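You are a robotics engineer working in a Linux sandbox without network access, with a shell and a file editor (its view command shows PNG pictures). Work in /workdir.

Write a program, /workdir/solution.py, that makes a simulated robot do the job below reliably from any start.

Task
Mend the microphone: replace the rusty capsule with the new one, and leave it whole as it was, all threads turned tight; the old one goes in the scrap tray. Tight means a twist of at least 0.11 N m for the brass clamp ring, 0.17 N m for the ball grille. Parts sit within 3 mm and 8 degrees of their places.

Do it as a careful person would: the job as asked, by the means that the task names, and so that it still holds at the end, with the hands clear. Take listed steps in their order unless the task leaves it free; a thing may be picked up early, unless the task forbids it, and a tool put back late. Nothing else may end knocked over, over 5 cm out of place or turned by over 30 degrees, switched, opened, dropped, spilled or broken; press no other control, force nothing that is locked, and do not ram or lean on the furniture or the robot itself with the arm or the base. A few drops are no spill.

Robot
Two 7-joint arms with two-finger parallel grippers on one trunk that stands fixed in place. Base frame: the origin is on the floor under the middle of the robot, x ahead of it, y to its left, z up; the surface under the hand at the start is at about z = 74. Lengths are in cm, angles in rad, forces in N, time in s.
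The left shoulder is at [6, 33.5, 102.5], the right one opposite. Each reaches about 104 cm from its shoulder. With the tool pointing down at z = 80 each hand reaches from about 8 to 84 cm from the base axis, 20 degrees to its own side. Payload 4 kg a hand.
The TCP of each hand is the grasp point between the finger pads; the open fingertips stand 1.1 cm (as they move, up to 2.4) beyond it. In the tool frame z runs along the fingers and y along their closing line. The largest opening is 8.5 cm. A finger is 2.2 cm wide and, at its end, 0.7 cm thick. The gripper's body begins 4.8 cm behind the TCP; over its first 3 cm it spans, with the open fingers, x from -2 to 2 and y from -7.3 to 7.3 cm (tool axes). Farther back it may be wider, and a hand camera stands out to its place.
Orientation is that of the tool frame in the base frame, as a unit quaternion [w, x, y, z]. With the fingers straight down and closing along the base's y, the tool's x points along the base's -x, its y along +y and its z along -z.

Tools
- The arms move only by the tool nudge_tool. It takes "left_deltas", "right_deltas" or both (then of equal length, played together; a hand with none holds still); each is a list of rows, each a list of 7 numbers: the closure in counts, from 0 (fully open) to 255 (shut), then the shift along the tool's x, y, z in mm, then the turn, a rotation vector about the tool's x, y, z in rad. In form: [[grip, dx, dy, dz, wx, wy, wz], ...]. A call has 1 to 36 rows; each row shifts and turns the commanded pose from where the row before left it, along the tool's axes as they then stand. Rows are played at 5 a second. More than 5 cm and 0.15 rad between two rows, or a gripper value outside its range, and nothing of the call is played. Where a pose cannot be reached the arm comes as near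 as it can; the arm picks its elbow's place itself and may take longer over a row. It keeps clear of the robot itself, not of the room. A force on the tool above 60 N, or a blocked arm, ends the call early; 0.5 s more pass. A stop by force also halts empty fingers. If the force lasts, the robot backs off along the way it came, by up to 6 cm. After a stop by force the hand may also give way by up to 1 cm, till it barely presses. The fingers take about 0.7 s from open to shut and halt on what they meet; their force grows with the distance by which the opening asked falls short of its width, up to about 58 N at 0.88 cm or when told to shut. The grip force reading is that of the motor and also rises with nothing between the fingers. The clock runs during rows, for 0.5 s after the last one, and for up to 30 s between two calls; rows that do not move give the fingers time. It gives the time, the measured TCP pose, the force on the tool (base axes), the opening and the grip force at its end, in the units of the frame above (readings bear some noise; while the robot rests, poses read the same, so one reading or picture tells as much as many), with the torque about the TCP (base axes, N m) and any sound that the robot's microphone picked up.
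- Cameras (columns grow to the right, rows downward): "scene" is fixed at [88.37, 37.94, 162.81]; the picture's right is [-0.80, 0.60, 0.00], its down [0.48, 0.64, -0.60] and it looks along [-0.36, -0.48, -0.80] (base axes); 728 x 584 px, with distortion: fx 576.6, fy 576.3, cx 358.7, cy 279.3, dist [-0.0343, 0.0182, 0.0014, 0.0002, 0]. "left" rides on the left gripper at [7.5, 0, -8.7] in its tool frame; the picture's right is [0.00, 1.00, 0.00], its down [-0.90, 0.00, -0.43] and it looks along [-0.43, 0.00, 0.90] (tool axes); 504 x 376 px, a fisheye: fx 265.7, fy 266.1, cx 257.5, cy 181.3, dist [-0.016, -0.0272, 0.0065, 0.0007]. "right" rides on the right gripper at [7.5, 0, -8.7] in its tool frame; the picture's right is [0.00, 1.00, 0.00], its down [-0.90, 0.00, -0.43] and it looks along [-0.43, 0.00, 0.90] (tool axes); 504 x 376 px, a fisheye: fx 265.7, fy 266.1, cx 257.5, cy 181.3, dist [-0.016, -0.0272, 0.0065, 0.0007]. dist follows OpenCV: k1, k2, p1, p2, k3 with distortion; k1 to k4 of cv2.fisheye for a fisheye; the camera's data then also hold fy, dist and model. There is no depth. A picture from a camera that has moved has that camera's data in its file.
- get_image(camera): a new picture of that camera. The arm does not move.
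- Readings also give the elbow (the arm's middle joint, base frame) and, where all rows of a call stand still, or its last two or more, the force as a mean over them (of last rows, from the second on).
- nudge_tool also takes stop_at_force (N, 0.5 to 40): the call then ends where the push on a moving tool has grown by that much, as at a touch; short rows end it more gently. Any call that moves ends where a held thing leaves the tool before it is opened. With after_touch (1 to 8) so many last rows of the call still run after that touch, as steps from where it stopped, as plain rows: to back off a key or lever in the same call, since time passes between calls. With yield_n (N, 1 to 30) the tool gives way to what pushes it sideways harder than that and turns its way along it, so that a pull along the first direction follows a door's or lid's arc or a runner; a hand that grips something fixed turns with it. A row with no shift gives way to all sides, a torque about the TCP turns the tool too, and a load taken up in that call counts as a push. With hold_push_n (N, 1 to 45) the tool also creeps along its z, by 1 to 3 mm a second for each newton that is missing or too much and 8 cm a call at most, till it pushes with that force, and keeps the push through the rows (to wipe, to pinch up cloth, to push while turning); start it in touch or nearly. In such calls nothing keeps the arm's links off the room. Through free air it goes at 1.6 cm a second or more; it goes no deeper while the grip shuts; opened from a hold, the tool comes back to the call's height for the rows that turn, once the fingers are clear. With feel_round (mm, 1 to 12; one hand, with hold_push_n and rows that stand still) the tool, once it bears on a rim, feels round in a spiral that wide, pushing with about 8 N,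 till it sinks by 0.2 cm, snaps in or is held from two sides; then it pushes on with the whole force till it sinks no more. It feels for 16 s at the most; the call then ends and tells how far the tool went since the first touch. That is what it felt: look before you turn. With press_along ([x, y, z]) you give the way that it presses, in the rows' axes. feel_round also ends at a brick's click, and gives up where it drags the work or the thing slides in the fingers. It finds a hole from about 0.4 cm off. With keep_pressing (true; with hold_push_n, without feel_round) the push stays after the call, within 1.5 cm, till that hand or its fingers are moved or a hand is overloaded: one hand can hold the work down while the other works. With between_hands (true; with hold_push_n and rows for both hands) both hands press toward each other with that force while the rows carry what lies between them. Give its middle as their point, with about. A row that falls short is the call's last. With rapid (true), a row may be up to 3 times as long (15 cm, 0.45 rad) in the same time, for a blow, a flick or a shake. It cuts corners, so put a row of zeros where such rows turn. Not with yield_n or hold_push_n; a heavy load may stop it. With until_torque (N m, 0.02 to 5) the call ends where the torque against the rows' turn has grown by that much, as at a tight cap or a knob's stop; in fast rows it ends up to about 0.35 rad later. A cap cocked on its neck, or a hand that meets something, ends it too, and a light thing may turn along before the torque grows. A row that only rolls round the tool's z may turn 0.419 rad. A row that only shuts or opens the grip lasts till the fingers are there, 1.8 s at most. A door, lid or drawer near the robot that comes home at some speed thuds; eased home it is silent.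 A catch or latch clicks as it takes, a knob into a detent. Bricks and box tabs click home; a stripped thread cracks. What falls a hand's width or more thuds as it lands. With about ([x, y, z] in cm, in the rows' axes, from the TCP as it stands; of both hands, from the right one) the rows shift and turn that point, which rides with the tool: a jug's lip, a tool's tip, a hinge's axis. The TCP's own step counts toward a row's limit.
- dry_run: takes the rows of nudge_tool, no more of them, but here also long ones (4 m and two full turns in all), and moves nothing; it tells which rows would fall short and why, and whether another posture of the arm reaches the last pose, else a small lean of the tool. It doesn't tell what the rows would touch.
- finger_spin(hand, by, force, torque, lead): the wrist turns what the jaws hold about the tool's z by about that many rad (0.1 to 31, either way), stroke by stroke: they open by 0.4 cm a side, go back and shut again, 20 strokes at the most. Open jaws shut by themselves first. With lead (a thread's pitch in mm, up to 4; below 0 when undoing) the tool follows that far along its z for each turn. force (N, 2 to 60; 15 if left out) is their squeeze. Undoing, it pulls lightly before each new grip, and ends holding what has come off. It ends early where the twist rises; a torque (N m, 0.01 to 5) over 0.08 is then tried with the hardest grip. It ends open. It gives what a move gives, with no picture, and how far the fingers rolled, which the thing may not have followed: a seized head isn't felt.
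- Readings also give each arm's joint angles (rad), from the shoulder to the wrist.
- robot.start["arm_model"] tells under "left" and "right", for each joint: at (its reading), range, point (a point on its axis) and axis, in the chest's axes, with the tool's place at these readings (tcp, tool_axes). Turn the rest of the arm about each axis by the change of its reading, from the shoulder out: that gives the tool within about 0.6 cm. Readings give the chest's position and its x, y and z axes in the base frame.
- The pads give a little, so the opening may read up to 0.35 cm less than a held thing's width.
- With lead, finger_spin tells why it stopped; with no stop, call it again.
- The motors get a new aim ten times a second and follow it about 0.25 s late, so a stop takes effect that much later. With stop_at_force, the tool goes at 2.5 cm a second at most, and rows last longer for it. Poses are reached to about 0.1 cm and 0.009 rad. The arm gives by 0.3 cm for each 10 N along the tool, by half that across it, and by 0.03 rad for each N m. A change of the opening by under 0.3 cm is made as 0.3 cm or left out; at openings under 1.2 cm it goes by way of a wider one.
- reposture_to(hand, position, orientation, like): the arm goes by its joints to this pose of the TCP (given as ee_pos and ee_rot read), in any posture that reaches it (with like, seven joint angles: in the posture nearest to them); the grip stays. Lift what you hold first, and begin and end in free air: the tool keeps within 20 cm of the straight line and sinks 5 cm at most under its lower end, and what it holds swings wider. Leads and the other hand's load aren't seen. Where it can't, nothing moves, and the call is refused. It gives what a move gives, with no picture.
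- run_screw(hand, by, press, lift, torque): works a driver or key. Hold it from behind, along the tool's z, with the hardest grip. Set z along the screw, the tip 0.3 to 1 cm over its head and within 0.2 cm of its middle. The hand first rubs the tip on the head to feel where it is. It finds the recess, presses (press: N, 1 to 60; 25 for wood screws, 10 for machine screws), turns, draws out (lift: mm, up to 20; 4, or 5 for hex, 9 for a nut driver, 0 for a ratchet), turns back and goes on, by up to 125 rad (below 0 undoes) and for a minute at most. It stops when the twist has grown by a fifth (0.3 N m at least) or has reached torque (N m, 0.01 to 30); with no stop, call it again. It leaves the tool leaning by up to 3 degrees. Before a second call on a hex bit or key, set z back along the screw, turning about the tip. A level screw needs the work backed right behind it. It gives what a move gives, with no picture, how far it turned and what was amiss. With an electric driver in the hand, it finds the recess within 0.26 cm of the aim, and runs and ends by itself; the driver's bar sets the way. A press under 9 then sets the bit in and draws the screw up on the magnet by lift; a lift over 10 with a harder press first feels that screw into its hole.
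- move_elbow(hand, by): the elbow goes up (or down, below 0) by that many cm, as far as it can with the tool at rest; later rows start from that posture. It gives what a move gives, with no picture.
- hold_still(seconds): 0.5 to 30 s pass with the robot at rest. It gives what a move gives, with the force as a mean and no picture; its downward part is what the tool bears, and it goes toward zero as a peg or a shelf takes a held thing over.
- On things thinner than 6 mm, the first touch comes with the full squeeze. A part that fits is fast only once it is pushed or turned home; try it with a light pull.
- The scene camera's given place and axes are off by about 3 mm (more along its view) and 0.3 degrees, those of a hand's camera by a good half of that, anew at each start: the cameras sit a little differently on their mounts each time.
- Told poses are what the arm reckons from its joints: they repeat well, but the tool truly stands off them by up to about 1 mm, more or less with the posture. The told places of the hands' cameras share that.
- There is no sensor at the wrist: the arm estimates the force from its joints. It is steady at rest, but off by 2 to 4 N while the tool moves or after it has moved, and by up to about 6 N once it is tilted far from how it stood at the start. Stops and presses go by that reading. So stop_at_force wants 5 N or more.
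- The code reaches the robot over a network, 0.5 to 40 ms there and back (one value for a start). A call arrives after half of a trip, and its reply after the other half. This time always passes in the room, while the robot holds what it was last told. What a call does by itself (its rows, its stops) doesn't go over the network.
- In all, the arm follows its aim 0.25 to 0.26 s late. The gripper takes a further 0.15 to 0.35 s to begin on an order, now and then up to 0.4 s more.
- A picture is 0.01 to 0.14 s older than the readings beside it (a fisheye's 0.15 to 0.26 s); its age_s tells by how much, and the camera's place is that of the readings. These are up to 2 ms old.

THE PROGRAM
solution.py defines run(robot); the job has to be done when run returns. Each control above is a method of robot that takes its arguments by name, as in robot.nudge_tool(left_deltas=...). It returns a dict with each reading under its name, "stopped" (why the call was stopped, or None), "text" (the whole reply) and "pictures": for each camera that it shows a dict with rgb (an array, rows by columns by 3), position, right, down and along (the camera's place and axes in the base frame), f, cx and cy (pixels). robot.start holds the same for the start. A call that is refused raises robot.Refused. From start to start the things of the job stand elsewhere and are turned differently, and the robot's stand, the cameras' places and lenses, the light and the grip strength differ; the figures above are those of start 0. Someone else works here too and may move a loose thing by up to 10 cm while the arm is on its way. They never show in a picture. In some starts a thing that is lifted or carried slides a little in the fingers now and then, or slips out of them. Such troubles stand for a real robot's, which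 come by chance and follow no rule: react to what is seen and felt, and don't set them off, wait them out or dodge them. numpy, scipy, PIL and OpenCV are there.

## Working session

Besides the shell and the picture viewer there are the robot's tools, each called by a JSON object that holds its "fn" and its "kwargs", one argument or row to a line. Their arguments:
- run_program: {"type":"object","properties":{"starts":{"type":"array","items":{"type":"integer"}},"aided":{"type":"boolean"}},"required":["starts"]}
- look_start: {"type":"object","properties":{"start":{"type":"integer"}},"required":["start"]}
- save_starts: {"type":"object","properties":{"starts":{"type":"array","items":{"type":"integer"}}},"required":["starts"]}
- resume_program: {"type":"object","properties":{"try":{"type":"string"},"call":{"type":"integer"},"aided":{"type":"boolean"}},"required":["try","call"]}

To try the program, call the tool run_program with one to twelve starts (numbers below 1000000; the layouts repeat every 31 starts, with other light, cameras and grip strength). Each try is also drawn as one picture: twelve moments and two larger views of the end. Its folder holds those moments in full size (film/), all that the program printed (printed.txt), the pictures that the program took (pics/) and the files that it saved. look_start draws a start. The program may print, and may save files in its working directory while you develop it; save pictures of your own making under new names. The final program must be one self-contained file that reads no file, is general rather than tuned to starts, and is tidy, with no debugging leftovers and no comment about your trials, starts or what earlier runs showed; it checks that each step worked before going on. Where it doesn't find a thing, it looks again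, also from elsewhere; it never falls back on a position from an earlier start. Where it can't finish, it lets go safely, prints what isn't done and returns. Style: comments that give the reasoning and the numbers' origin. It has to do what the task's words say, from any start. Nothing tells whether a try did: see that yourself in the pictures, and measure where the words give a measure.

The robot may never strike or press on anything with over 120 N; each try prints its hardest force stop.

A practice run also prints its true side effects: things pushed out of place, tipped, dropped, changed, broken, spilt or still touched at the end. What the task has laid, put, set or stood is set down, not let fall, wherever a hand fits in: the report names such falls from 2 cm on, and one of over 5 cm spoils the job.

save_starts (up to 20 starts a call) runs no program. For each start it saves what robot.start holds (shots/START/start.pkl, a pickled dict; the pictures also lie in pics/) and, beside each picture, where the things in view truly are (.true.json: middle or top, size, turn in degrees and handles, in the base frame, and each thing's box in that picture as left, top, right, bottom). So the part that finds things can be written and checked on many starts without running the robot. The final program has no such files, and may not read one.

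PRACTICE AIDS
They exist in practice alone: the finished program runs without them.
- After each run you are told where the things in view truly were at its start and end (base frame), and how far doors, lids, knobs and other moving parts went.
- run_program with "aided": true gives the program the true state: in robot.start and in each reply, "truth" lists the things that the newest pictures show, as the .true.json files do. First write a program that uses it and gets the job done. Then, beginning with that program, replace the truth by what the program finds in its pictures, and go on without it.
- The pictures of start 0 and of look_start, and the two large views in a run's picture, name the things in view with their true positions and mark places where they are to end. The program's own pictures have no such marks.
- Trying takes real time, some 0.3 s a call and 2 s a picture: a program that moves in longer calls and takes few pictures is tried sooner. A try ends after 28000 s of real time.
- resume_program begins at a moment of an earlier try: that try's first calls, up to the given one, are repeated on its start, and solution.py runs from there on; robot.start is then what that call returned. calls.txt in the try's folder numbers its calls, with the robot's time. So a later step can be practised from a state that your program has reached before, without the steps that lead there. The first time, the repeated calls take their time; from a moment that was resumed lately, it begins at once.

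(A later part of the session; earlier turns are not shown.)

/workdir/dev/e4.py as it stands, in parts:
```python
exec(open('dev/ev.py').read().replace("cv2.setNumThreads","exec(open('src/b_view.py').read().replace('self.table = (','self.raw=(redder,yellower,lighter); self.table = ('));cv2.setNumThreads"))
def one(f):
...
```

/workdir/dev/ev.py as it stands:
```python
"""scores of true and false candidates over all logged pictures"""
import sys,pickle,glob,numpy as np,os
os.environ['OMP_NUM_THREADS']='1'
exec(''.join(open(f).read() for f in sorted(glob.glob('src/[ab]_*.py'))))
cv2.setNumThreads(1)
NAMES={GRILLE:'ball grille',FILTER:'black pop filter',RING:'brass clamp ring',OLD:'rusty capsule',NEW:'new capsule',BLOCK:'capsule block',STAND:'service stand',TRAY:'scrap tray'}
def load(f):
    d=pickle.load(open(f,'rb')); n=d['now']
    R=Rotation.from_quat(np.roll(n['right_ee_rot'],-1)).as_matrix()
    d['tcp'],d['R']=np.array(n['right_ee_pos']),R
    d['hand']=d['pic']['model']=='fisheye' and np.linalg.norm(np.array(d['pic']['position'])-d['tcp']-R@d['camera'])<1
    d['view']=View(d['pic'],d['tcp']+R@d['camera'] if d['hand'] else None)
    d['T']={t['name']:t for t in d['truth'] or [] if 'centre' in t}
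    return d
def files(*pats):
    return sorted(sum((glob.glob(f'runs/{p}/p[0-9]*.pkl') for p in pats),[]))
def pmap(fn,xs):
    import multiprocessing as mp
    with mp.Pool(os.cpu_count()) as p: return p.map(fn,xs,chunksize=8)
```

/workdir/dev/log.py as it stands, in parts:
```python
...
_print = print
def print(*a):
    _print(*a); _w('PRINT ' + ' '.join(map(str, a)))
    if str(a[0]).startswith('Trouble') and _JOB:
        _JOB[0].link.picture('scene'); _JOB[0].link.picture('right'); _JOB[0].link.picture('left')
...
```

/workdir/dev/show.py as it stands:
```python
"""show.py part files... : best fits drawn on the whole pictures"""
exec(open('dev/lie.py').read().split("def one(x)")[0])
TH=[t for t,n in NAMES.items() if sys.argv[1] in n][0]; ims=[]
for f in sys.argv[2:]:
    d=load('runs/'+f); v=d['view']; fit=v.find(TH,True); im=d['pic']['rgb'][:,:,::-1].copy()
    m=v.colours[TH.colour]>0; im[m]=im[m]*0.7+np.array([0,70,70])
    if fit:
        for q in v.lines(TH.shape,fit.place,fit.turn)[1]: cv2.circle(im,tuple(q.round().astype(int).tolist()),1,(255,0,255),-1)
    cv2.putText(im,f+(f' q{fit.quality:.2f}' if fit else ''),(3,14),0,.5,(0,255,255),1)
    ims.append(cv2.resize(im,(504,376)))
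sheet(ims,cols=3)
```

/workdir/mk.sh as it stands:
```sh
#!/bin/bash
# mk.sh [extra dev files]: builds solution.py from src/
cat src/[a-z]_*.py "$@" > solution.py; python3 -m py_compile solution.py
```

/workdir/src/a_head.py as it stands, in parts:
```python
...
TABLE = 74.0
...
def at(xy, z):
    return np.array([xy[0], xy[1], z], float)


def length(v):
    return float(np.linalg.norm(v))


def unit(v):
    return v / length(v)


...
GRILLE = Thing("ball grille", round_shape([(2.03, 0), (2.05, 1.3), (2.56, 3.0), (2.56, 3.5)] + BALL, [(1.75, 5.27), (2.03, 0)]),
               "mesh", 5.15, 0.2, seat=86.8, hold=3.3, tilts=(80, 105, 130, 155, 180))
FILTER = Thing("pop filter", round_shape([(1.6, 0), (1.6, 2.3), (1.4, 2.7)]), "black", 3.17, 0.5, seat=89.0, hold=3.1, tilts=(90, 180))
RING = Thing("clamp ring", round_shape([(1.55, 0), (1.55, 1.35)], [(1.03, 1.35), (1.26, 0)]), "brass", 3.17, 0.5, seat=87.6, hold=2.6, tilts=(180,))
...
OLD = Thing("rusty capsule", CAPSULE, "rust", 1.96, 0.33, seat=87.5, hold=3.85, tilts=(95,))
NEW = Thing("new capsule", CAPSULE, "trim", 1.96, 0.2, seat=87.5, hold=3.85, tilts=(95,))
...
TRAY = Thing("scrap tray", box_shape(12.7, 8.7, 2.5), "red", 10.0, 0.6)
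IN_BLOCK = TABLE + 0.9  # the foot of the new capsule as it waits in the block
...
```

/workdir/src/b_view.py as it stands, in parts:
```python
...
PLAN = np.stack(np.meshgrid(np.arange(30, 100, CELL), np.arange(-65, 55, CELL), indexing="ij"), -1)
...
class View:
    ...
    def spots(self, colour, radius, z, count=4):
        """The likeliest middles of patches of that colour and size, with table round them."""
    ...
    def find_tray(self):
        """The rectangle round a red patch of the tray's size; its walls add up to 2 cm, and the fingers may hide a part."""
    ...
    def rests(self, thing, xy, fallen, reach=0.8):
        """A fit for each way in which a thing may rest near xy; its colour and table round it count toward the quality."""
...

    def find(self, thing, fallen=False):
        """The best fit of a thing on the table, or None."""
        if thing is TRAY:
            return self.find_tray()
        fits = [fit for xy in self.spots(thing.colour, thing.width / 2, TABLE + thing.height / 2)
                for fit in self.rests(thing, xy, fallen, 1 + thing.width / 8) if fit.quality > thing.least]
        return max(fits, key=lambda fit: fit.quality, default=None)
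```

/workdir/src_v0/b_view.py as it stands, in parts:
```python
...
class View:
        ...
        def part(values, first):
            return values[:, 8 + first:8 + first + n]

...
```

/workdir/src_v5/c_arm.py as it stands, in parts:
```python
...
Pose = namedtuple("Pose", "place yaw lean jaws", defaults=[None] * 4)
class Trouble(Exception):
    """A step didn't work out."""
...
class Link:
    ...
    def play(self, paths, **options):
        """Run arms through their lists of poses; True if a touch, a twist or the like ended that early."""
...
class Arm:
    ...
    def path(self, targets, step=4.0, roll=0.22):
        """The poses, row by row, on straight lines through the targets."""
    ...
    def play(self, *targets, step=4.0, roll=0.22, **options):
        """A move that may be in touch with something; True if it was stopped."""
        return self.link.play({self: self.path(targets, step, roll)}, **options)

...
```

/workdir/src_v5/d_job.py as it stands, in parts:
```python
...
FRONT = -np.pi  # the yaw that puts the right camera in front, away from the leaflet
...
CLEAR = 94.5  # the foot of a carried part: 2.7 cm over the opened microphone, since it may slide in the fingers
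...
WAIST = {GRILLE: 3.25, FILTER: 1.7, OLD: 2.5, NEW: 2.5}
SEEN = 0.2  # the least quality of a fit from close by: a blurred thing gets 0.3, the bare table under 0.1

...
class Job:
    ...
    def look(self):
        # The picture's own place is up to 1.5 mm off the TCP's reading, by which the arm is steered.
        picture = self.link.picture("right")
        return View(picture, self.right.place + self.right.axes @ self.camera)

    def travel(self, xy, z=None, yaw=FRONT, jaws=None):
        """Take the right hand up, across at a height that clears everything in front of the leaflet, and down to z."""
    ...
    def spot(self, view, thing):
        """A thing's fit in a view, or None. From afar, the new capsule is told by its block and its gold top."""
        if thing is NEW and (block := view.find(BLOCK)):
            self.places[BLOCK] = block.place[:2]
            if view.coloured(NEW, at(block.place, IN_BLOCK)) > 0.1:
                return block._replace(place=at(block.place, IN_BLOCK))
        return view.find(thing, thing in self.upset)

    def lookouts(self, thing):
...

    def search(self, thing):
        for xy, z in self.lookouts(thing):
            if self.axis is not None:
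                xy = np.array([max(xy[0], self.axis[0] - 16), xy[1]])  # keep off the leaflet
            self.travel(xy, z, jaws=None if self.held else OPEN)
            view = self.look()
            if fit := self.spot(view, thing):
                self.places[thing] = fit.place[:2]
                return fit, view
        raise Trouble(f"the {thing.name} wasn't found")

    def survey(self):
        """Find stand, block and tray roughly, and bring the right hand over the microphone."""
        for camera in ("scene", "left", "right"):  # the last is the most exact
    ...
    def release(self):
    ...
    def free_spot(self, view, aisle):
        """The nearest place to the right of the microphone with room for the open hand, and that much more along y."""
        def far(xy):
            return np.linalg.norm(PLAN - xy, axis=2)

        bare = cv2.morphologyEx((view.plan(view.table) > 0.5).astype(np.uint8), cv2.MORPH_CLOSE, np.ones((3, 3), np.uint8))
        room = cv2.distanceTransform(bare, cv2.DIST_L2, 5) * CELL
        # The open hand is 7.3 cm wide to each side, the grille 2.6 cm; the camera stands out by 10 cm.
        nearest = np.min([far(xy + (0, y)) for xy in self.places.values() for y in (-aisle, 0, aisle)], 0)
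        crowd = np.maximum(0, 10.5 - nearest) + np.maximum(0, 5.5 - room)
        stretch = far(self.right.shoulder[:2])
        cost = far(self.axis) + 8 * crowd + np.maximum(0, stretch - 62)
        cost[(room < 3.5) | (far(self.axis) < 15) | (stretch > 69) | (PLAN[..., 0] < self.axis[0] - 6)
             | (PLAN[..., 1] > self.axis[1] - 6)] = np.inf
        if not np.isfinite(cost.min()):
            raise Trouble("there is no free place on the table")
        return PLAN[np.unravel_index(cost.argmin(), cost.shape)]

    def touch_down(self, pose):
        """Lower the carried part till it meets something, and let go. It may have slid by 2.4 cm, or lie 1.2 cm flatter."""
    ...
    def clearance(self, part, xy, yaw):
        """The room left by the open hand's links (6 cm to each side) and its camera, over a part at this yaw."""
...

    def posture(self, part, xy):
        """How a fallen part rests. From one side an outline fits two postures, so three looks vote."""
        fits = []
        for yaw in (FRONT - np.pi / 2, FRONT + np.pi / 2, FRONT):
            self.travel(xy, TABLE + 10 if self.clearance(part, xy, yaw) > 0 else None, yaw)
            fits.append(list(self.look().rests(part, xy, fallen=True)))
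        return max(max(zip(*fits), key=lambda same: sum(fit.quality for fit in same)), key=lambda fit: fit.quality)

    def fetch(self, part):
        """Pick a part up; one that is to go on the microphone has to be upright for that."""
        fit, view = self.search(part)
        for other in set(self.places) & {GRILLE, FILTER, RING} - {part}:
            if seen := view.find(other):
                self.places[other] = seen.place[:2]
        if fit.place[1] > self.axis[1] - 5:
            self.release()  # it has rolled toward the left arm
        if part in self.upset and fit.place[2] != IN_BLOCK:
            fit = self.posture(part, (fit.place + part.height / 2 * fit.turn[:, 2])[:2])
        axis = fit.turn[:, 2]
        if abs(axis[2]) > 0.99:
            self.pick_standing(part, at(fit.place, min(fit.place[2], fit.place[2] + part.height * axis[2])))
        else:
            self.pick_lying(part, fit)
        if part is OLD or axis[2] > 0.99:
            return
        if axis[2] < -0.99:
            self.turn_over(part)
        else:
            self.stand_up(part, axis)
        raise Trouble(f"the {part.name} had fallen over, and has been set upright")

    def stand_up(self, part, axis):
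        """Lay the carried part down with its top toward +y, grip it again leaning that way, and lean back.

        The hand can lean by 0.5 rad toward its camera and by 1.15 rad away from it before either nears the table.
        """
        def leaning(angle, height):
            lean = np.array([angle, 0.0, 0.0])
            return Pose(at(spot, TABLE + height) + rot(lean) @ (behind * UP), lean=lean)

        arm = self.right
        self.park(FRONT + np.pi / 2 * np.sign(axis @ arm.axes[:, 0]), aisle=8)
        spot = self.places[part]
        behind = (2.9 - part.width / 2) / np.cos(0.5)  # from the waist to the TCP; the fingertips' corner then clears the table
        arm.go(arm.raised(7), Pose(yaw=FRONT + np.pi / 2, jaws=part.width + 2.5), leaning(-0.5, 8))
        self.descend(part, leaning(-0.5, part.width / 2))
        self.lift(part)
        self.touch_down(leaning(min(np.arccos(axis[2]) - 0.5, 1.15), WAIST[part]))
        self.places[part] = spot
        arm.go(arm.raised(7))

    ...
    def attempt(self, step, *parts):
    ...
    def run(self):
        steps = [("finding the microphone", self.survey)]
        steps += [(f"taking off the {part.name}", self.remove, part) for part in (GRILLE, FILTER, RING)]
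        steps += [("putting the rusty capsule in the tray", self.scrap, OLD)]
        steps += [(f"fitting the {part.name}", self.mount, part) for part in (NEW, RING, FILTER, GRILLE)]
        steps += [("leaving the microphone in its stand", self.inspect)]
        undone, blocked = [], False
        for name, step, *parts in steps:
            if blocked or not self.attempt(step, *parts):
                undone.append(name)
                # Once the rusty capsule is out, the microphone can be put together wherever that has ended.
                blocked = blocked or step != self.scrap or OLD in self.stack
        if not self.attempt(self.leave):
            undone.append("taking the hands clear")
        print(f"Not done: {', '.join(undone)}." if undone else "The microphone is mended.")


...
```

```bash
cd /workdir; python3 - <<'E'
import pickle
r=pickle.load(open('v/lying.pk','rb'))
for x in r:
    if x[1]=='new capsule': print(x)
E
python3 dev/lie.py 'new cap' 029 042
```

```text
('runs/029_start155/p159.pkl', 'new capsule', [54.3, -13.5, 75.1], 120.0, 95, 'fisheye', [56.0, -11.0, 104.0])
('runs/029_start155/p161.pkl', 'new capsule', [54.3, -13.5, 75.1], 120.0, 95, 'fisheye', [62.0, -13.0, 104.0])
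('runs/029_start155/p163.pkl', 'new capsule', [54.3, -13.5, 75.1], 120.0, 95, 'fisheye', [58.0, -22.0, 109.0])
('runs/029_start156/p164.pkl', 'new capsule', [61.9, -31.6, 75.1], 121.0, 95, 'fisheye', [67.0, -32.0, 104.0])
('runs/029_start156/p166.pkl', 'new capsule', [61.9, -31.6, 75.1], 121.0, 95, 'fisheye', [69.0, -31.0, 104.0])
('runs/029_start156/p168.pkl', 'new capsule', [61.9, -31.6, 75.1], 121.0, 95, 'fisheye', [65.0, -40.0, 109.0])
('runs/029_start156/p170.pkl', 'new capsule', [61.9, -31.6, 75.1], 121.0, 95, 'fisheye', [69.0, -31.0, 91.0])
('runs/029_start157/p122.pkl', 'new capsule', [56.6, -35.3, 75.1], 9.0, 95, 'fisheye', [67.0, -18.0, 104.0])
('runs/029_start157/p124.pkl', 'new capsule', [56.6, -35.3, 75.1], 9.0, 95, 'fisheye', [64.0, -35.0, 104.0])
('runs/029_start157/p126.pkl', 'new capsule', [56.6, -35.3, 75.1], 9.0, 95, 'fisheye', [60.0, -44.0, 109.0])
('runs/029_start158/p158.pkl', 'new capsule', [62.5, -27.0, 75.1], -32.0, 95, 'fisheye', [62.0, -21.0, 104.0])
('runs/029_start158/p160.pkl', 'new capsule', [62.5, -27.0, 75.1], -32.0, 95, 'fisheye', [70.0, -27.0, 104.0])
('runs/029_start158/p162.pkl', 'new capsule', [62.5, -27.0, 75.1], -32.0, 95, 'fisheye', [66.0, -36.0, 109.0])
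('runs/029_start158/p164.pkl', 'new capsule', [62.5, -27.0, 75.1], -32.0, 95, 'fisheye', [70.0, -27.0, 91.0])
('runs/029_start159/p174.pkl', 'new capsule', [51.9, -42.7, 75.1], -26.0, 95, 'fisheye', [61.0, -38.0, 104.0])
('runs/029_start159/p176.pkl', 'new capsule', [51.9, -42.7, 75.1], -26.0, 95, 'fisheye', [59.0, -43.0, 104.0])
('runs/029_start159/p178.pkl', 'new capsule', [51.9, -42.7, 75.1], -26.0, 95, 'fisheye', [55.0, -51.0, 109.0])
('runs/029_start160/p135.pkl', 'new capsule', [50.9, -22.6, 75.1], 178.0, 95, 'fisheye', [72.0, -24.0, 104.0])
('runs/029_start160/p137.pkl', 'new capsule', [50.9, -22.6, 75.1], 178.0, 95, 'fisheye', [59.0, -23.0, 104.0])
('runs/029_start160/p139.pkl', 'new capsule', [50.9, -22.6, 75.1], 178.0, 95, 'fisheye', [55.0, -32.0, 109.0])
('runs/029_start161/p176.pkl', 'new capsule', [65.8, -45.5, 75.1], -112.0, 95, 'fisheye', [75.0, -44.0, 104.0])
('runs/029_start161/p178.pkl', 'new capsule', [65.8, -45.5, 75.1], -112.0, 95, 'fisheye', [73.0, -46.0, 104.0])
('runs/029_start161/p180.pkl', 'new capsule', [65.8, -45.5, 75.1], -112.0, 95, 'fisheye', [69.0, -55.0, 109.0])
('runs/029_start161/p182.pkl', 'new capsule', [65.8, -45.5, 75.1], -112.0, 95, 'fisheye', [73.0, -46.0, 91.0])
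('runs/029_start162/p104.pkl', 'new capsule', [50.4, -0.2, 75.1], 13.0, 95, 'fisheye', [60.0, -30.0, 104.0])
('runs/029_start162/p106.pkl', 'new capsule', [50.4, -0.2, 75.1], 13.0, 95, 'fisheye', [58.0, -0.0, 104.0])
('runs/029_start162/p108.pkl', 'new capsule', [50.4, -0.2, 75.1], 13.0, 95, 'fisheye', [54.0, -9.0, 109.0])
('runs/029_start164/p168.pkl', 'new capsule', [61.8, -58.7, 75.1], -118.0, 95, 'fisheye', [71.0, -59.0, 104.0])
('runs/029_start164/p170.pkl', 'new capsule', [61.8, -58.7, 75.1], -118.0, 95, 'fisheye', [69.0, -59.0, 104.0])
('runs/029_start164/p172.pkl', 'new capsule', [61.8, -58.7, 75.1], -118.0, 95, 'fisheye', [65.0, -68.0, 109.0])
('runs/029_start165/p177.pkl', 'new capsule', [67.5, -34.5, 75.1], 1.0, 95, 'fisheye', [75.0, -40.0, 104.0])
('runs/029_start165/p179.pkl', 'new capsule', [67.5, -34.5, 75.1], 1.0, 95, 'fisheye', [75.0, -35.0, 104.0])
('runs/029_start165/p181.pkl', 'new capsule', [67.5, -34.5, 75.1], 1.0, 95, 'fisheye', [71.0, -44.0, 109.0])
('runs/029_start165/p183.pkl', 'new capsule', [67.5, -34.5, 75.1], 1.0, 95, 'fisheye', [75.0, -35.0, 91.0])
('runs/029_start166/p174.pkl', 'new capsule', [64.3, -38.7, 75.1], 76.0, 95, 'fisheye', [70.0, -39.0, 104.0])
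('runs/029_start166/p176.pkl', 'new capsule', [64.3, -38.7, 75.1], 76.0, 95, 'fisheye', [72.0, -39.0, 104.0])
('runs/029_start166/p178.pkl', 'new capsule', [64.3, -38.7, 75.1], 76.0, 95, 'fisheye', [68.0, -48.0, 109.0])
('runs/029_start166/p180.pkl', 'new capsule', [64.3, -38.7, 75.1], 76.0, 95, 'fisheye', [72.0, -39.0, 91.0])
('runs/042_start255/p170.pkl', 'new capsule', [59.8, -60.9, 20.8], 84.0, 177, 'radial', [92.0, 33.0, 158.0])
```

View /workdir/v/a.png

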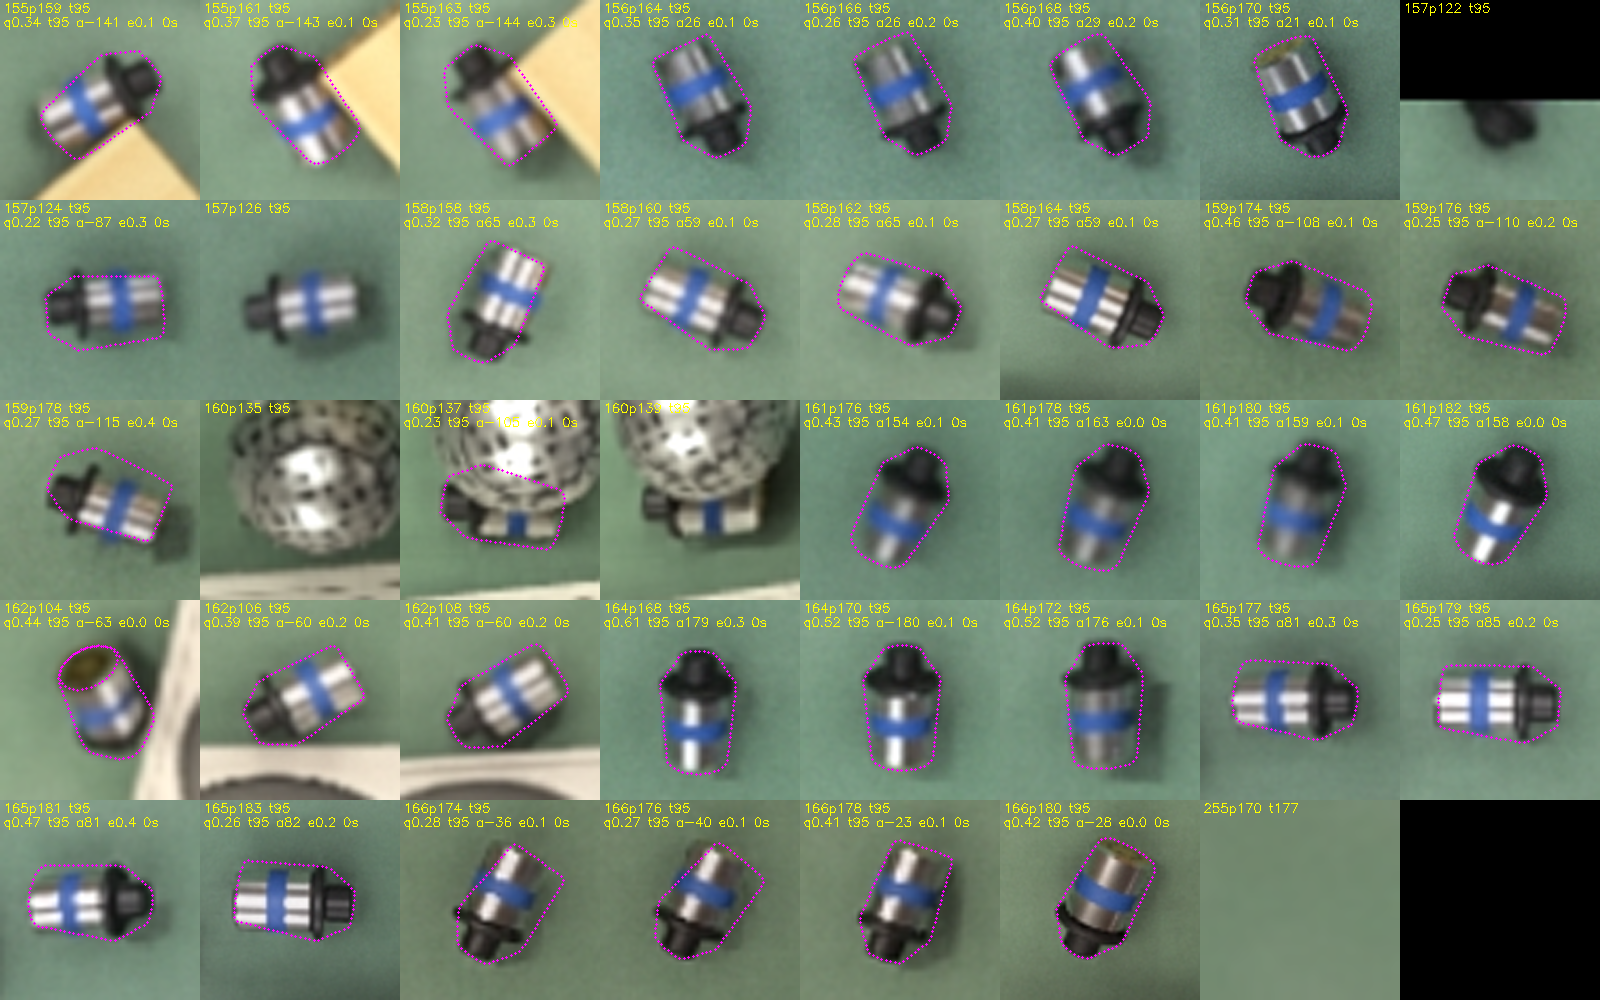

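```bash
cd /workdir; python3 dev/show.py ring 038_start233/p185.pkl 038_start233/p160.pkl 038_start233/p187.pkl; cp v/a.png v/b.png; python3 dev/show.py 'new cap' 029_start156/p112.pkl 038_start238/p098.pkl 029_start156/p151.pkl; python3 -c "
import cv2,numpy as np
cv2.imwrite('v/a.png',np.vstack([cv2.imread('v/b.png'),cv2.imread('v/a.png')]))"
```

```text
(no output)
```

View /workdir/v/a.png

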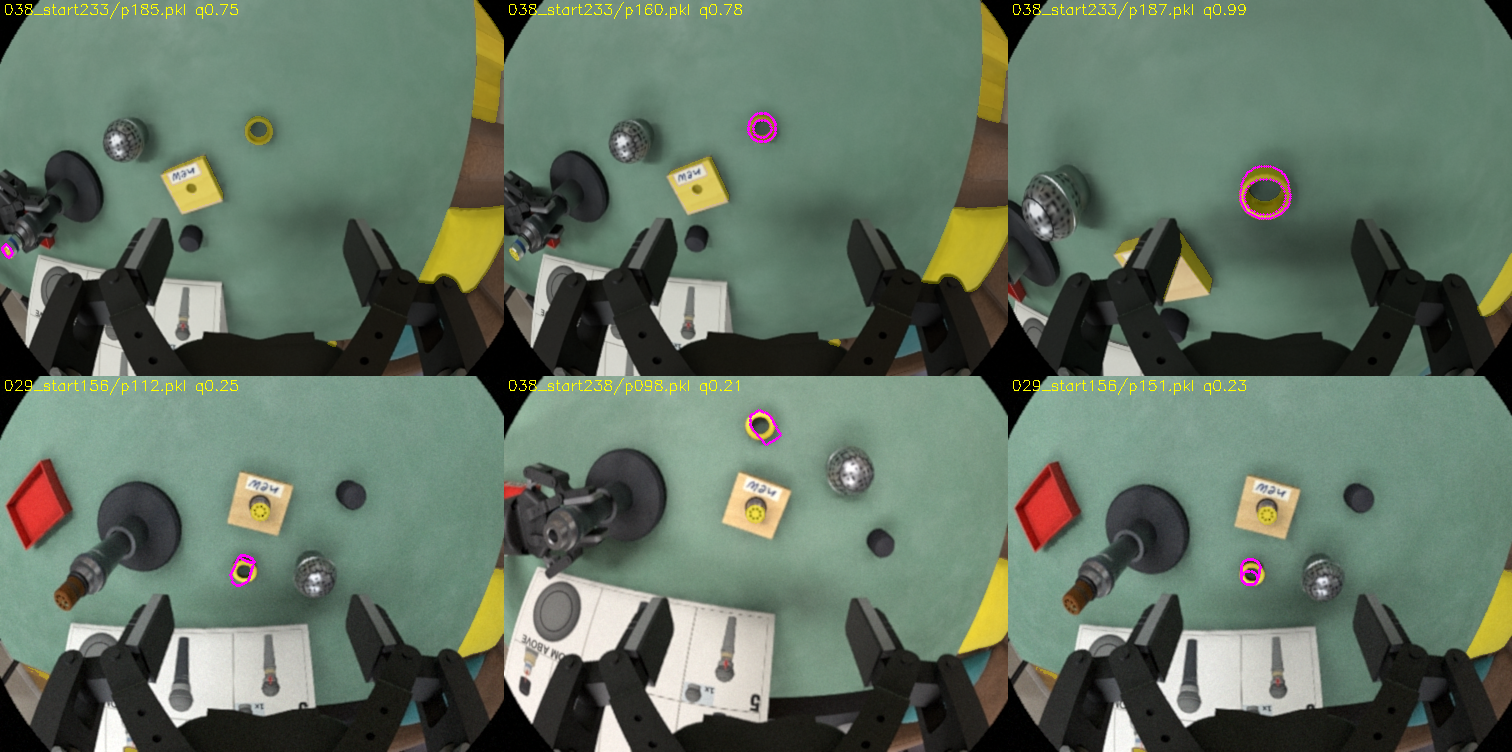

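```bash
cd /workdir; python3 - <<'E'
s=open('src/b_view.py').read()
a=s.index("    def find(self, thing, fallen=False):")
s=s[:a]+'''    def find(self, thing, fallen=False, others=()):
        """The best fit of a thing on the table, or None. Others are the middles of things that it isn't."""
        if thing is TRAY:
            return self.find_tray()
        z = TABLE + thing.height / 2
        fits = [fit for xy in self.spots(thing.colour, thing.width / 2, z)
                if all(length(np.cross(other - self.eye, unit(at(xy, z) - self.eye))) > 1.5 for other in others)
                for fit in self.rests(thing, xy, fallen, 1 + thing.width / 8) if fit.quality > thing.least]
        return max(fits, key=lambda fit: fit.quality, default=None)
'''
open('src/b_view.py','w').write(s)

s=open('src/d_job.py').read()
s=s.replace('''        return view.find(thing, thing in self.upset)
''','''        others = [at(xy, TABLE + other.height / 2) for other, xy in self.places.items() if other in PARKED and other is not thing]
        if thing.seat:
            others += [at(self.axis, z) for z in (86.5, 88.5, 90.5)]  # the microphone's head
        return view.find(thing, thing in self.upset, others)
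''')
s=s.replace('''SEEN = 0.2  #''','''PARKED = GRILLE, FILTER, RING  # in the order in which they come off
SEEN = 0.2  #''')
s=s.replace('''            view = self.look()
            if fit := self.spot(view, thing):
                self.places[thing] = fit.place[:2]
                return fit, view
''','''            view = self.look()
            fit = self.spot(view, thing)
            if fit and thing in self.upset and fit.place[2] != IN_BLOCK:
                fit = self.posture(thing, (fit.place + thing.height / 2 * fit.turn[:, 2])[:2])
            if fit:
                self.places[thing] = fit.place[:2]
                return fit, view
''')
a=s.index("    def posture("); b=s.index("    def fetch(")
s=s[:a]+s[b:]
s=s.replace('''    def search(self, thing):''','''    def posture(self, part, xy):
        """How a part that may have fallen rests, or None. From one side an outline fits two postures, so three looks vote."""
        if xy[0] < self.axis[0] - 13:
            return None  # there the hand would meet the leaflet
        if xy[1] > self.axis[1] - 5:
            self.release()  # it has rolled toward the left arm
        fits = []
        for yaw in (FRONT - np.pi / 2, FRONT + np.pi / 2, FRONT):
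            self.travel(xy, TABLE + 10 if self.clearance(part, xy, yaw) > 0 else None, yaw)
            fits.append(list(self.look().rests(part, xy, fallen=True, reach=1.2)))
        best = max(max(zip(*fits), key=lambda same: sum(fit.quality for fit in same)), key=lambda fit: fit.quality)
        return best if best.quality > part.least else None

    def search(self, thing):''')
s=s.replace('''        for other in set(self.places) & {GRILLE, FILTER, RING} - {part}:
            if seen := view.find(other):
                self.places[other] = seen.place[:2]
        if fit.place[1] > self.axis[1] - 5:
            self.release()  # it has rolled toward the left arm
        if part in self.upset and fit.place[2] != IN_BLOCK:
            fit = self.posture(part, (fit.place + part.height / 2 * fit.turn[:, 2])[:2])
''','''        for other in PARKED:
            if other in self.places and other is not part and (seen := self.spot(view, other)):
                self.places[other] = seen.place[:2]
        if fit.place[1] > self.axis[1] - 5:
            self.release()  # the left arm is in the way
''')
s=s.replace("for part in (GRILLE, FILTER, RING)]","for part in PARKED]")
s=s.replace('''(PLAN[..., 0] < self.axis[0] - 6)
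''','''(PLAN[..., 0] < self.axis[0] - 6 + aisle / 2)
''')
s=s.replace('''        self.touch_down(leaning(min(np.arccos(axis[2]) - 0.5, 1.15), WAIST[part]))
''','''        tilt = np.arccos(axis[2])
        if tilt > 2.4:
            tilt -= 1.4  # too far for one go; let go half way, it would topple back and roll off, so it goes on its side
        self.touch_down(leaning(min(tilt - 0.5, 1.15), WAIST[part]))
''')
open('src/d_job.py','w').write(s)
E
./mk.sh; cat dev/flie.py; python3 dev/fake.py 0 2>&1 | tail -5; python3 dev/fake.py 0 dev/flie.py 2>&1 | tail -12
```

```text
_once={GRILLE:[(80,200),(130,10),(180,0)],NEW:[(95,-90)],FILTER:[(90,90),(180,0)],RING:[(180,0)]}
def posture(self,part,xy,_p=Job.posture):
    _p(self,part,xy)
    t,a=_once[part].pop(0) if _once[part] else (0,0)
    return Fit(at(xy,76 if t else 74),rot(np.radians(a)*UP)@rot([0,np.radians(t),0]),.9)
Job.posture=posture
_ji=Job.__init__
def ji(s,r): _ji(s,r); s.upset={GRILLE,NEW,FILTER,RING}
Job.__init__=ji
_sp=Job.spot
Job.spot=lambda s,v,t: Fit(at(s.places[t],74),np.eye(3),.9) if t is NEW else _sp(s,v,t)
_sq=Arm.squeeze
Arm.squeeze=lambda s,w,f: _sq(s,w,f) or s.side=='left'
  File "<string>", line 921, in scrap
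  File "<string>", line 906, in find_tray
  File "<string>", line 551, in search
  File "<string>", line 519, in spot
TypeError: find() takes from 2 to 3 positional arguments but 4 were given
Traceback (most recent call last):
  File "/workdir/dev/fake.py", line 68, in <module>
    r=Fake(); job=Job(r); job.run(); print('ok',r.n,'calls',r.pics,'pictures',round(r.t),'s')
                          ~~~~~~~^^
  File "<string>", line 1098, in run
  File "<string>", line 1077, in attempt
  File "<string>", line 921, in scrap
  File "<string>", line 906, in find_tray
  File "<string>", line 551, in search
  File "<string>", line 11, in <lambda>
  File "<string>", line 519, in spot
TypeError: find() takes from 2 to 3 positional arguments but 4 were given
```

```bash
cd /workdir; grep -n 'find\|rests' dev/fake.py
```

```text
57:    return _fit(self,shape,place,turn,*a,**k) if sys._getframe(1).f_code.co_name in ('find','rests') else Fit(np.array(place,float),turn,.9)
59:_find=View.find; _fc={}
60:def find(self,t,fallen=False):
63:        if k not in _fc: _fc[k]=_find(self,t)
66:View.find=find; Job.in_tray=lambda *a: True; _cov=View.covers; _col=View.coloured; View.coloured=lambda s,*a: 1. if sys._getframe(1).f_code.co_name!='find' else _col(s,*a)
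```

```bash
cd /workdir; sed -i "s/def find(self,t,fallen=False):/def find(self,t,fallen=False,others=()):/; s/co_name!='find' else/co_name!='rests' else/" dev/fake.py; python3 dev/fake.py 0 2>&1 | tail -5; python3 dev/fake.py 0 dev/flie.py 2>&1 | tail -12; sed -n 55,70p dev/fake.py
```

```text
The clamp ring is tight: 0.35 N m after 12.8 rad.
The ball grille is tight: 0.35 N m after 15.8 rad.
The microphone is mended.
ok 162 calls 28 pictures 354 s
Trouble: the new capsule had fallen over, and has been set upright.
Trouble: the clamp ring had fallen over, and has been set upright.
The clamp ring is tight: 0.35 N m after 12.8 rad.
Trouble: the pop filter had fallen over, and has been set upright.
Trouble: the pop filter had fallen over, and has been set upright.
Trouble: the ball grille had fallen over, and has been set upright.
Trouble: the ball grille had fallen over, and has been set upright.
Trouble: the ball grille had fallen over, and has been set upright.
The ball grille is tight: 0.35 N m after 15.8 rad.
The microphone is mended.
ok 379 calls 93 pictures 947 s
_fit=View.fit
def fit(self,shape,place,turn=np.eye(3),*a,**k):
    return _fit(self,shape,place,turn,*a,**k) if sys._getframe(1).f_code.co_name in ('find','rests') else Fit(np.array(place,float),turn,.9)
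View.fit=fit
_find=View.find; _fc={}
def find(self,t,fallen=False,others=()):
    if t in (STAND,BLOCK,TRAY):
        k=(id(self.picture),t)
        if k not in _fc: _fc[k]=_find(self,t)
        return _fc[k] or Fit(at(job.places.get(t,(60,0)),74),np.eye(3),.9)
    return Fit(at(job.places[t],74),np.eye(3),.9)
View.find=find; Job.in_tray=lambda *a: True; _cov=View.covers; _col=View.coloured; View.coloured=lambda s,*a: 1. if sys._getframe(1).f_code.co_name!='rests' else _col(s,*a)
if len(sys.argv)>2: exec(open(sys.argv[2]).read())
r=Fake(); job=Job(r); job.run(); print('ok',r.n,'calls',r.pics,'pictures',round(r.t),'s')
```

```bash
cd /workdir; cat dev/drops.py | head -30; for d in runs/042*; do echo $d; cat $d/printed.txt | cut -c1-150; done
```

```text
# ---- dev experiment: let capsules go during their lift, and see where they land
def _where_is(job, name):
    for cam in ('right', 'scene', 'left'):
        job.link.picture(cam)
        for t in job.link.now.get('truth', []):
            if t['name'] == name and 'centre' in t: return np.array(t['centre']), t['tilt']
    return None, None
def _drop(job, part, z0, h):
    arm = job.right; xy = arm.aim.place[:2]
    arm.play(Pose(at(xy, z0 + h - 0.7)), step=0.5)
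    arm.play(Pose(at(xy, z0 + h + 2), jaws=part.width + 0.8), step=0.5)
    job.held = None
    job.travel(xy, yaw=arm.aim.yaw, jaws=OPEN)
    c, tilt = _where_is(job, part.name)
    _print(f'{part.name} let go at {h:.1f}: {None if c is None else (c - at(xy, 0)).round(1)} tilt {tilt}')
    return c, tilt
def _shots(job, c):
    if c is None: return
    for d, z in (((0, 0), 95.5), ((-4, -9), 100), ((0, 0), 82.5)):
        if z < 90 and (length(c[:2] - job.axis) < 12 or c[0] < job.axis[0] - 6): continue
        job.travel(c[:2] + d, z, jaws=OPEN); job.link.picture('right')
def _scrap(job):
    arm = job.right; rng = np.random.default_rng(int(abs(job.link.robot.start['right_ee_pos'][0]) * 100))
    for h in rng.permutation([2, 3.5, 5]):
        job.unplug(OLD)
        c, tilt = _drop(job, OLD, OLD.seat + OLD.hold, h)
        if c is None or c[2] < 88 or tilt > 20: break
    job.release()
    c, tilt = _where_is(job, OLD.name); _print(f'after release {None if c is None else (c - at(job.axis, 0)).round(1)} tilt {tilt}')
runs/042_start250
Trouble: the right arm stopped in row 2 (right hand): the held thing left the tool; the commanded pose is now the measured one.
The clamp ring is tight: 0.39 N m after 12.9 rad.
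The ball grille is tight: 0.32 N m after 15.8 rad.
The microphone is mended.
real 2452 s, cpu 5 s
runs/042_start251
Trouble: the right arm stopped in row 2 (right hand): the held thing left the tool; the commanded pose is now the measured one.
The clamp ring is tight: 0.29 N m after 12.8 rad.
The ball grille is tight: 0.27 N m after 15.8 rad.
The microphone is mended.
real 2593 s, cpu 6 s
runs/042_start252
The clamp ring is tight: 0.48 N m after 12.8 rad.
Trouble: the ball grille isn't where it was.
The ball grille is tight: 0.34 N m after 15.8 rad.
The microphone is mended.
real 2603 s, cpu 6 s
runs/042_start253
The clamp ring is tight: 0.42 N m after 12.8 rad.
The ball grille is tight: 0.35 N m after 15.8 rad.
The microphone is mended.
real 2397 s, cpu 5 s
runs/042_start254
The clamp ring is tight: 0.34 N m after 12.8 rad.
The ball grille is tight: 0.62 N m after 16.1 rad.
The microphone is mended.
real 2553 s, cpu 5 s
runs/042_start255
Trouble: the new capsule has slid in the fingers.
Trouble: the new capsule found no floor.
Trouble: the new capsule found no floor.
Trouble: the new capsule found no floor.
Trouble: the new capsule found no floor.
Trouble: the new capsule found no floor.
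Trouble: the right arm stopped in row 4 (right hand): the held thing left the tool; the commanded pose is now the measured one.
Not done: fitting the new capsule, fitting the clamp ring, fitting the pop filter, fitting the ball grille, leaving the microphone in its stand.
real 1710 s, cpu 4 s
runs/042_start256
The clamp ring is tight: 0.30 N m after 12.6 rad.
Trouble: the right arm stopped in row 8 (right hand): the held thing left the tool; the commanded pose is now the measured one.
Trouble: the right arm stopped in row 4 (right hand): the held thing left the tool; the commanded pose is now the measured one.
Trouble: the ball grille has left the fingers.
Trouble: the ball grille isn't where it was.
Trouble: the ball grille wasn't gripped.
Trouble: the ball grille wasn't gripped.
Not done: fitting the ball grille, leaving the microphone in its stand.
real 2540 s, cpu 6 s
runs/042_start257
Trouble: the clamp ring has left the fingers.
The clamp ring is tight: 0.29 N m after 12.8 rad.
The ball grille is tight: 0.49 N m after 15.9 rad.
The microphone is mended.
real 2600 s, cpu 5 s
runs/042_start258
The clamp ring is tight: 0.46 N m after 12.8 rad.
The ball grille is tight: 0.30 N m after 15.8 rad.
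The microphone is mended.
real 2408 s, cpu 5 s
runs/042_start259
Trouble: the right arm stopped in row 2 (right hand): the held thing left the tool; the commanded pose is now the measured one.
The clamp ring is tight: 0.27 N m after 12.6 rad.
Trouble: the right arm stopped in row 2 (right hand): the held thing left the tool; the commanded pose is now the measured one.
Trouble: the right arm stopped in row 1 (right hand): the held thing left the tool; the commanded pose is now the measured one.
Trouble: the right arm stopped in row 2 (right hand): the held thing left the tool; the commanded pose is now the measured one.
Trouble: the right arm stopped in row 2 (right hand): the held thing left the tool; the commanded pose is now the measured one.
The ball grille is tight: 0.29 N m after 15.8 rad.
The microphone is mended.
real 3039 s, cpu 7 s
runs/042_start260
The clamp ring is tight: 0.23 N m after 12.6 rad.
The ball grille is tight: 0.30 N m after 15.8 rad.
The microphone is mended.
real 2340 s, cpu 5 s
runs/042_start261
The clamp ring is tight: 0.22 N m after 12.6 rad.
The ball grille is tight: 0.46 N m after 16.1 rad.
The microphone is mended.
real 2373 s, cpu 5 s
```

```bash
cd /workdir; cat > dev/letgo.py <<'E'

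# ---- dev experiment: each part is let go once, somewhere on its way to the microphone
_DROPPED = set(); _travel = Job.travel; _RNG = []
def _droptravel(self, xy, z=None, yaw=FRONT, jaws=None):
    part, arm = self.held, self.right
    if not part or part in _DROPPED or _sys._getframe(1).f_code.co_name != 'lower_on': return _travel(self, xy, z, yaw, jaws)
    if not _RNG: _RNG.append(np.random.default_rng(int(abs(self.link.robot.start['right_ee_pos'][0]) * 100)))
    _DROPPED.add(part); high = CLEAR + part.hold
    poses = arm.path([Pose(at(arm.aim.place, high)), Pose(), Pose(at(xy, high), yaw)])
    way = np.cumsum([length(b.place - a.place) for a, b in zip([arm.aim] + poses, poses)])
    k = int(np.searchsorted(way, _RNG[0].uniform(0.1, 0.9) * way[-1]))
    poses = poses[:k] + [p._replace(jaws=part.width + 0.5) for p in poses[k:k + 2]]
    self.link.play({arm: poses})
    _print(f'LET GO {part.name} at {(arm.place - at(self.axis, TABLE)).round(0)}')
    raise Trouble(f'the {part.name} was let go')
Job.travel = _droptravel
def _allsteps(self):
    self.attempt(self.survey)
    for part in PARKED: self.attempt(self.remove, part)
    self.attempt(self.scrap, OLD)
    for part in (NEW, RING, FILTER, GRILLE): _print('MOUNTED', part.name, self.attempt(self.mount, part))
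    self.attempt(self.inspect); self.attempt(self.leave)
Job.run = _allsteps
E
./mk.sh dev/log.py dev/letgo.py; sed 's/_sys\./sys./; s/_print/print/g' dev/letgo.py > /tmp/h.py; python3 dev/fake.py 0 /tmp/h.py 2>&1 | tail -12
```

```text
MOUNTED pop filter False
LET GO ball grille at [ 4. -7. 24.]
Trouble: the ball grille was let go.
Trouble: the ball grille wasn't found.
Trouble: the ball grille wasn't found.
Trouble: the ball grille wasn't found.
Trouble: the ball grille wasn't found.
Trouble: the ball grille wasn't found.
Trouble: the ball grille wasn't found.
Trouble: the ball grille wasn't found.
MOUNTED ball grille False
ok 846 calls 652 pictures 2560 s
```

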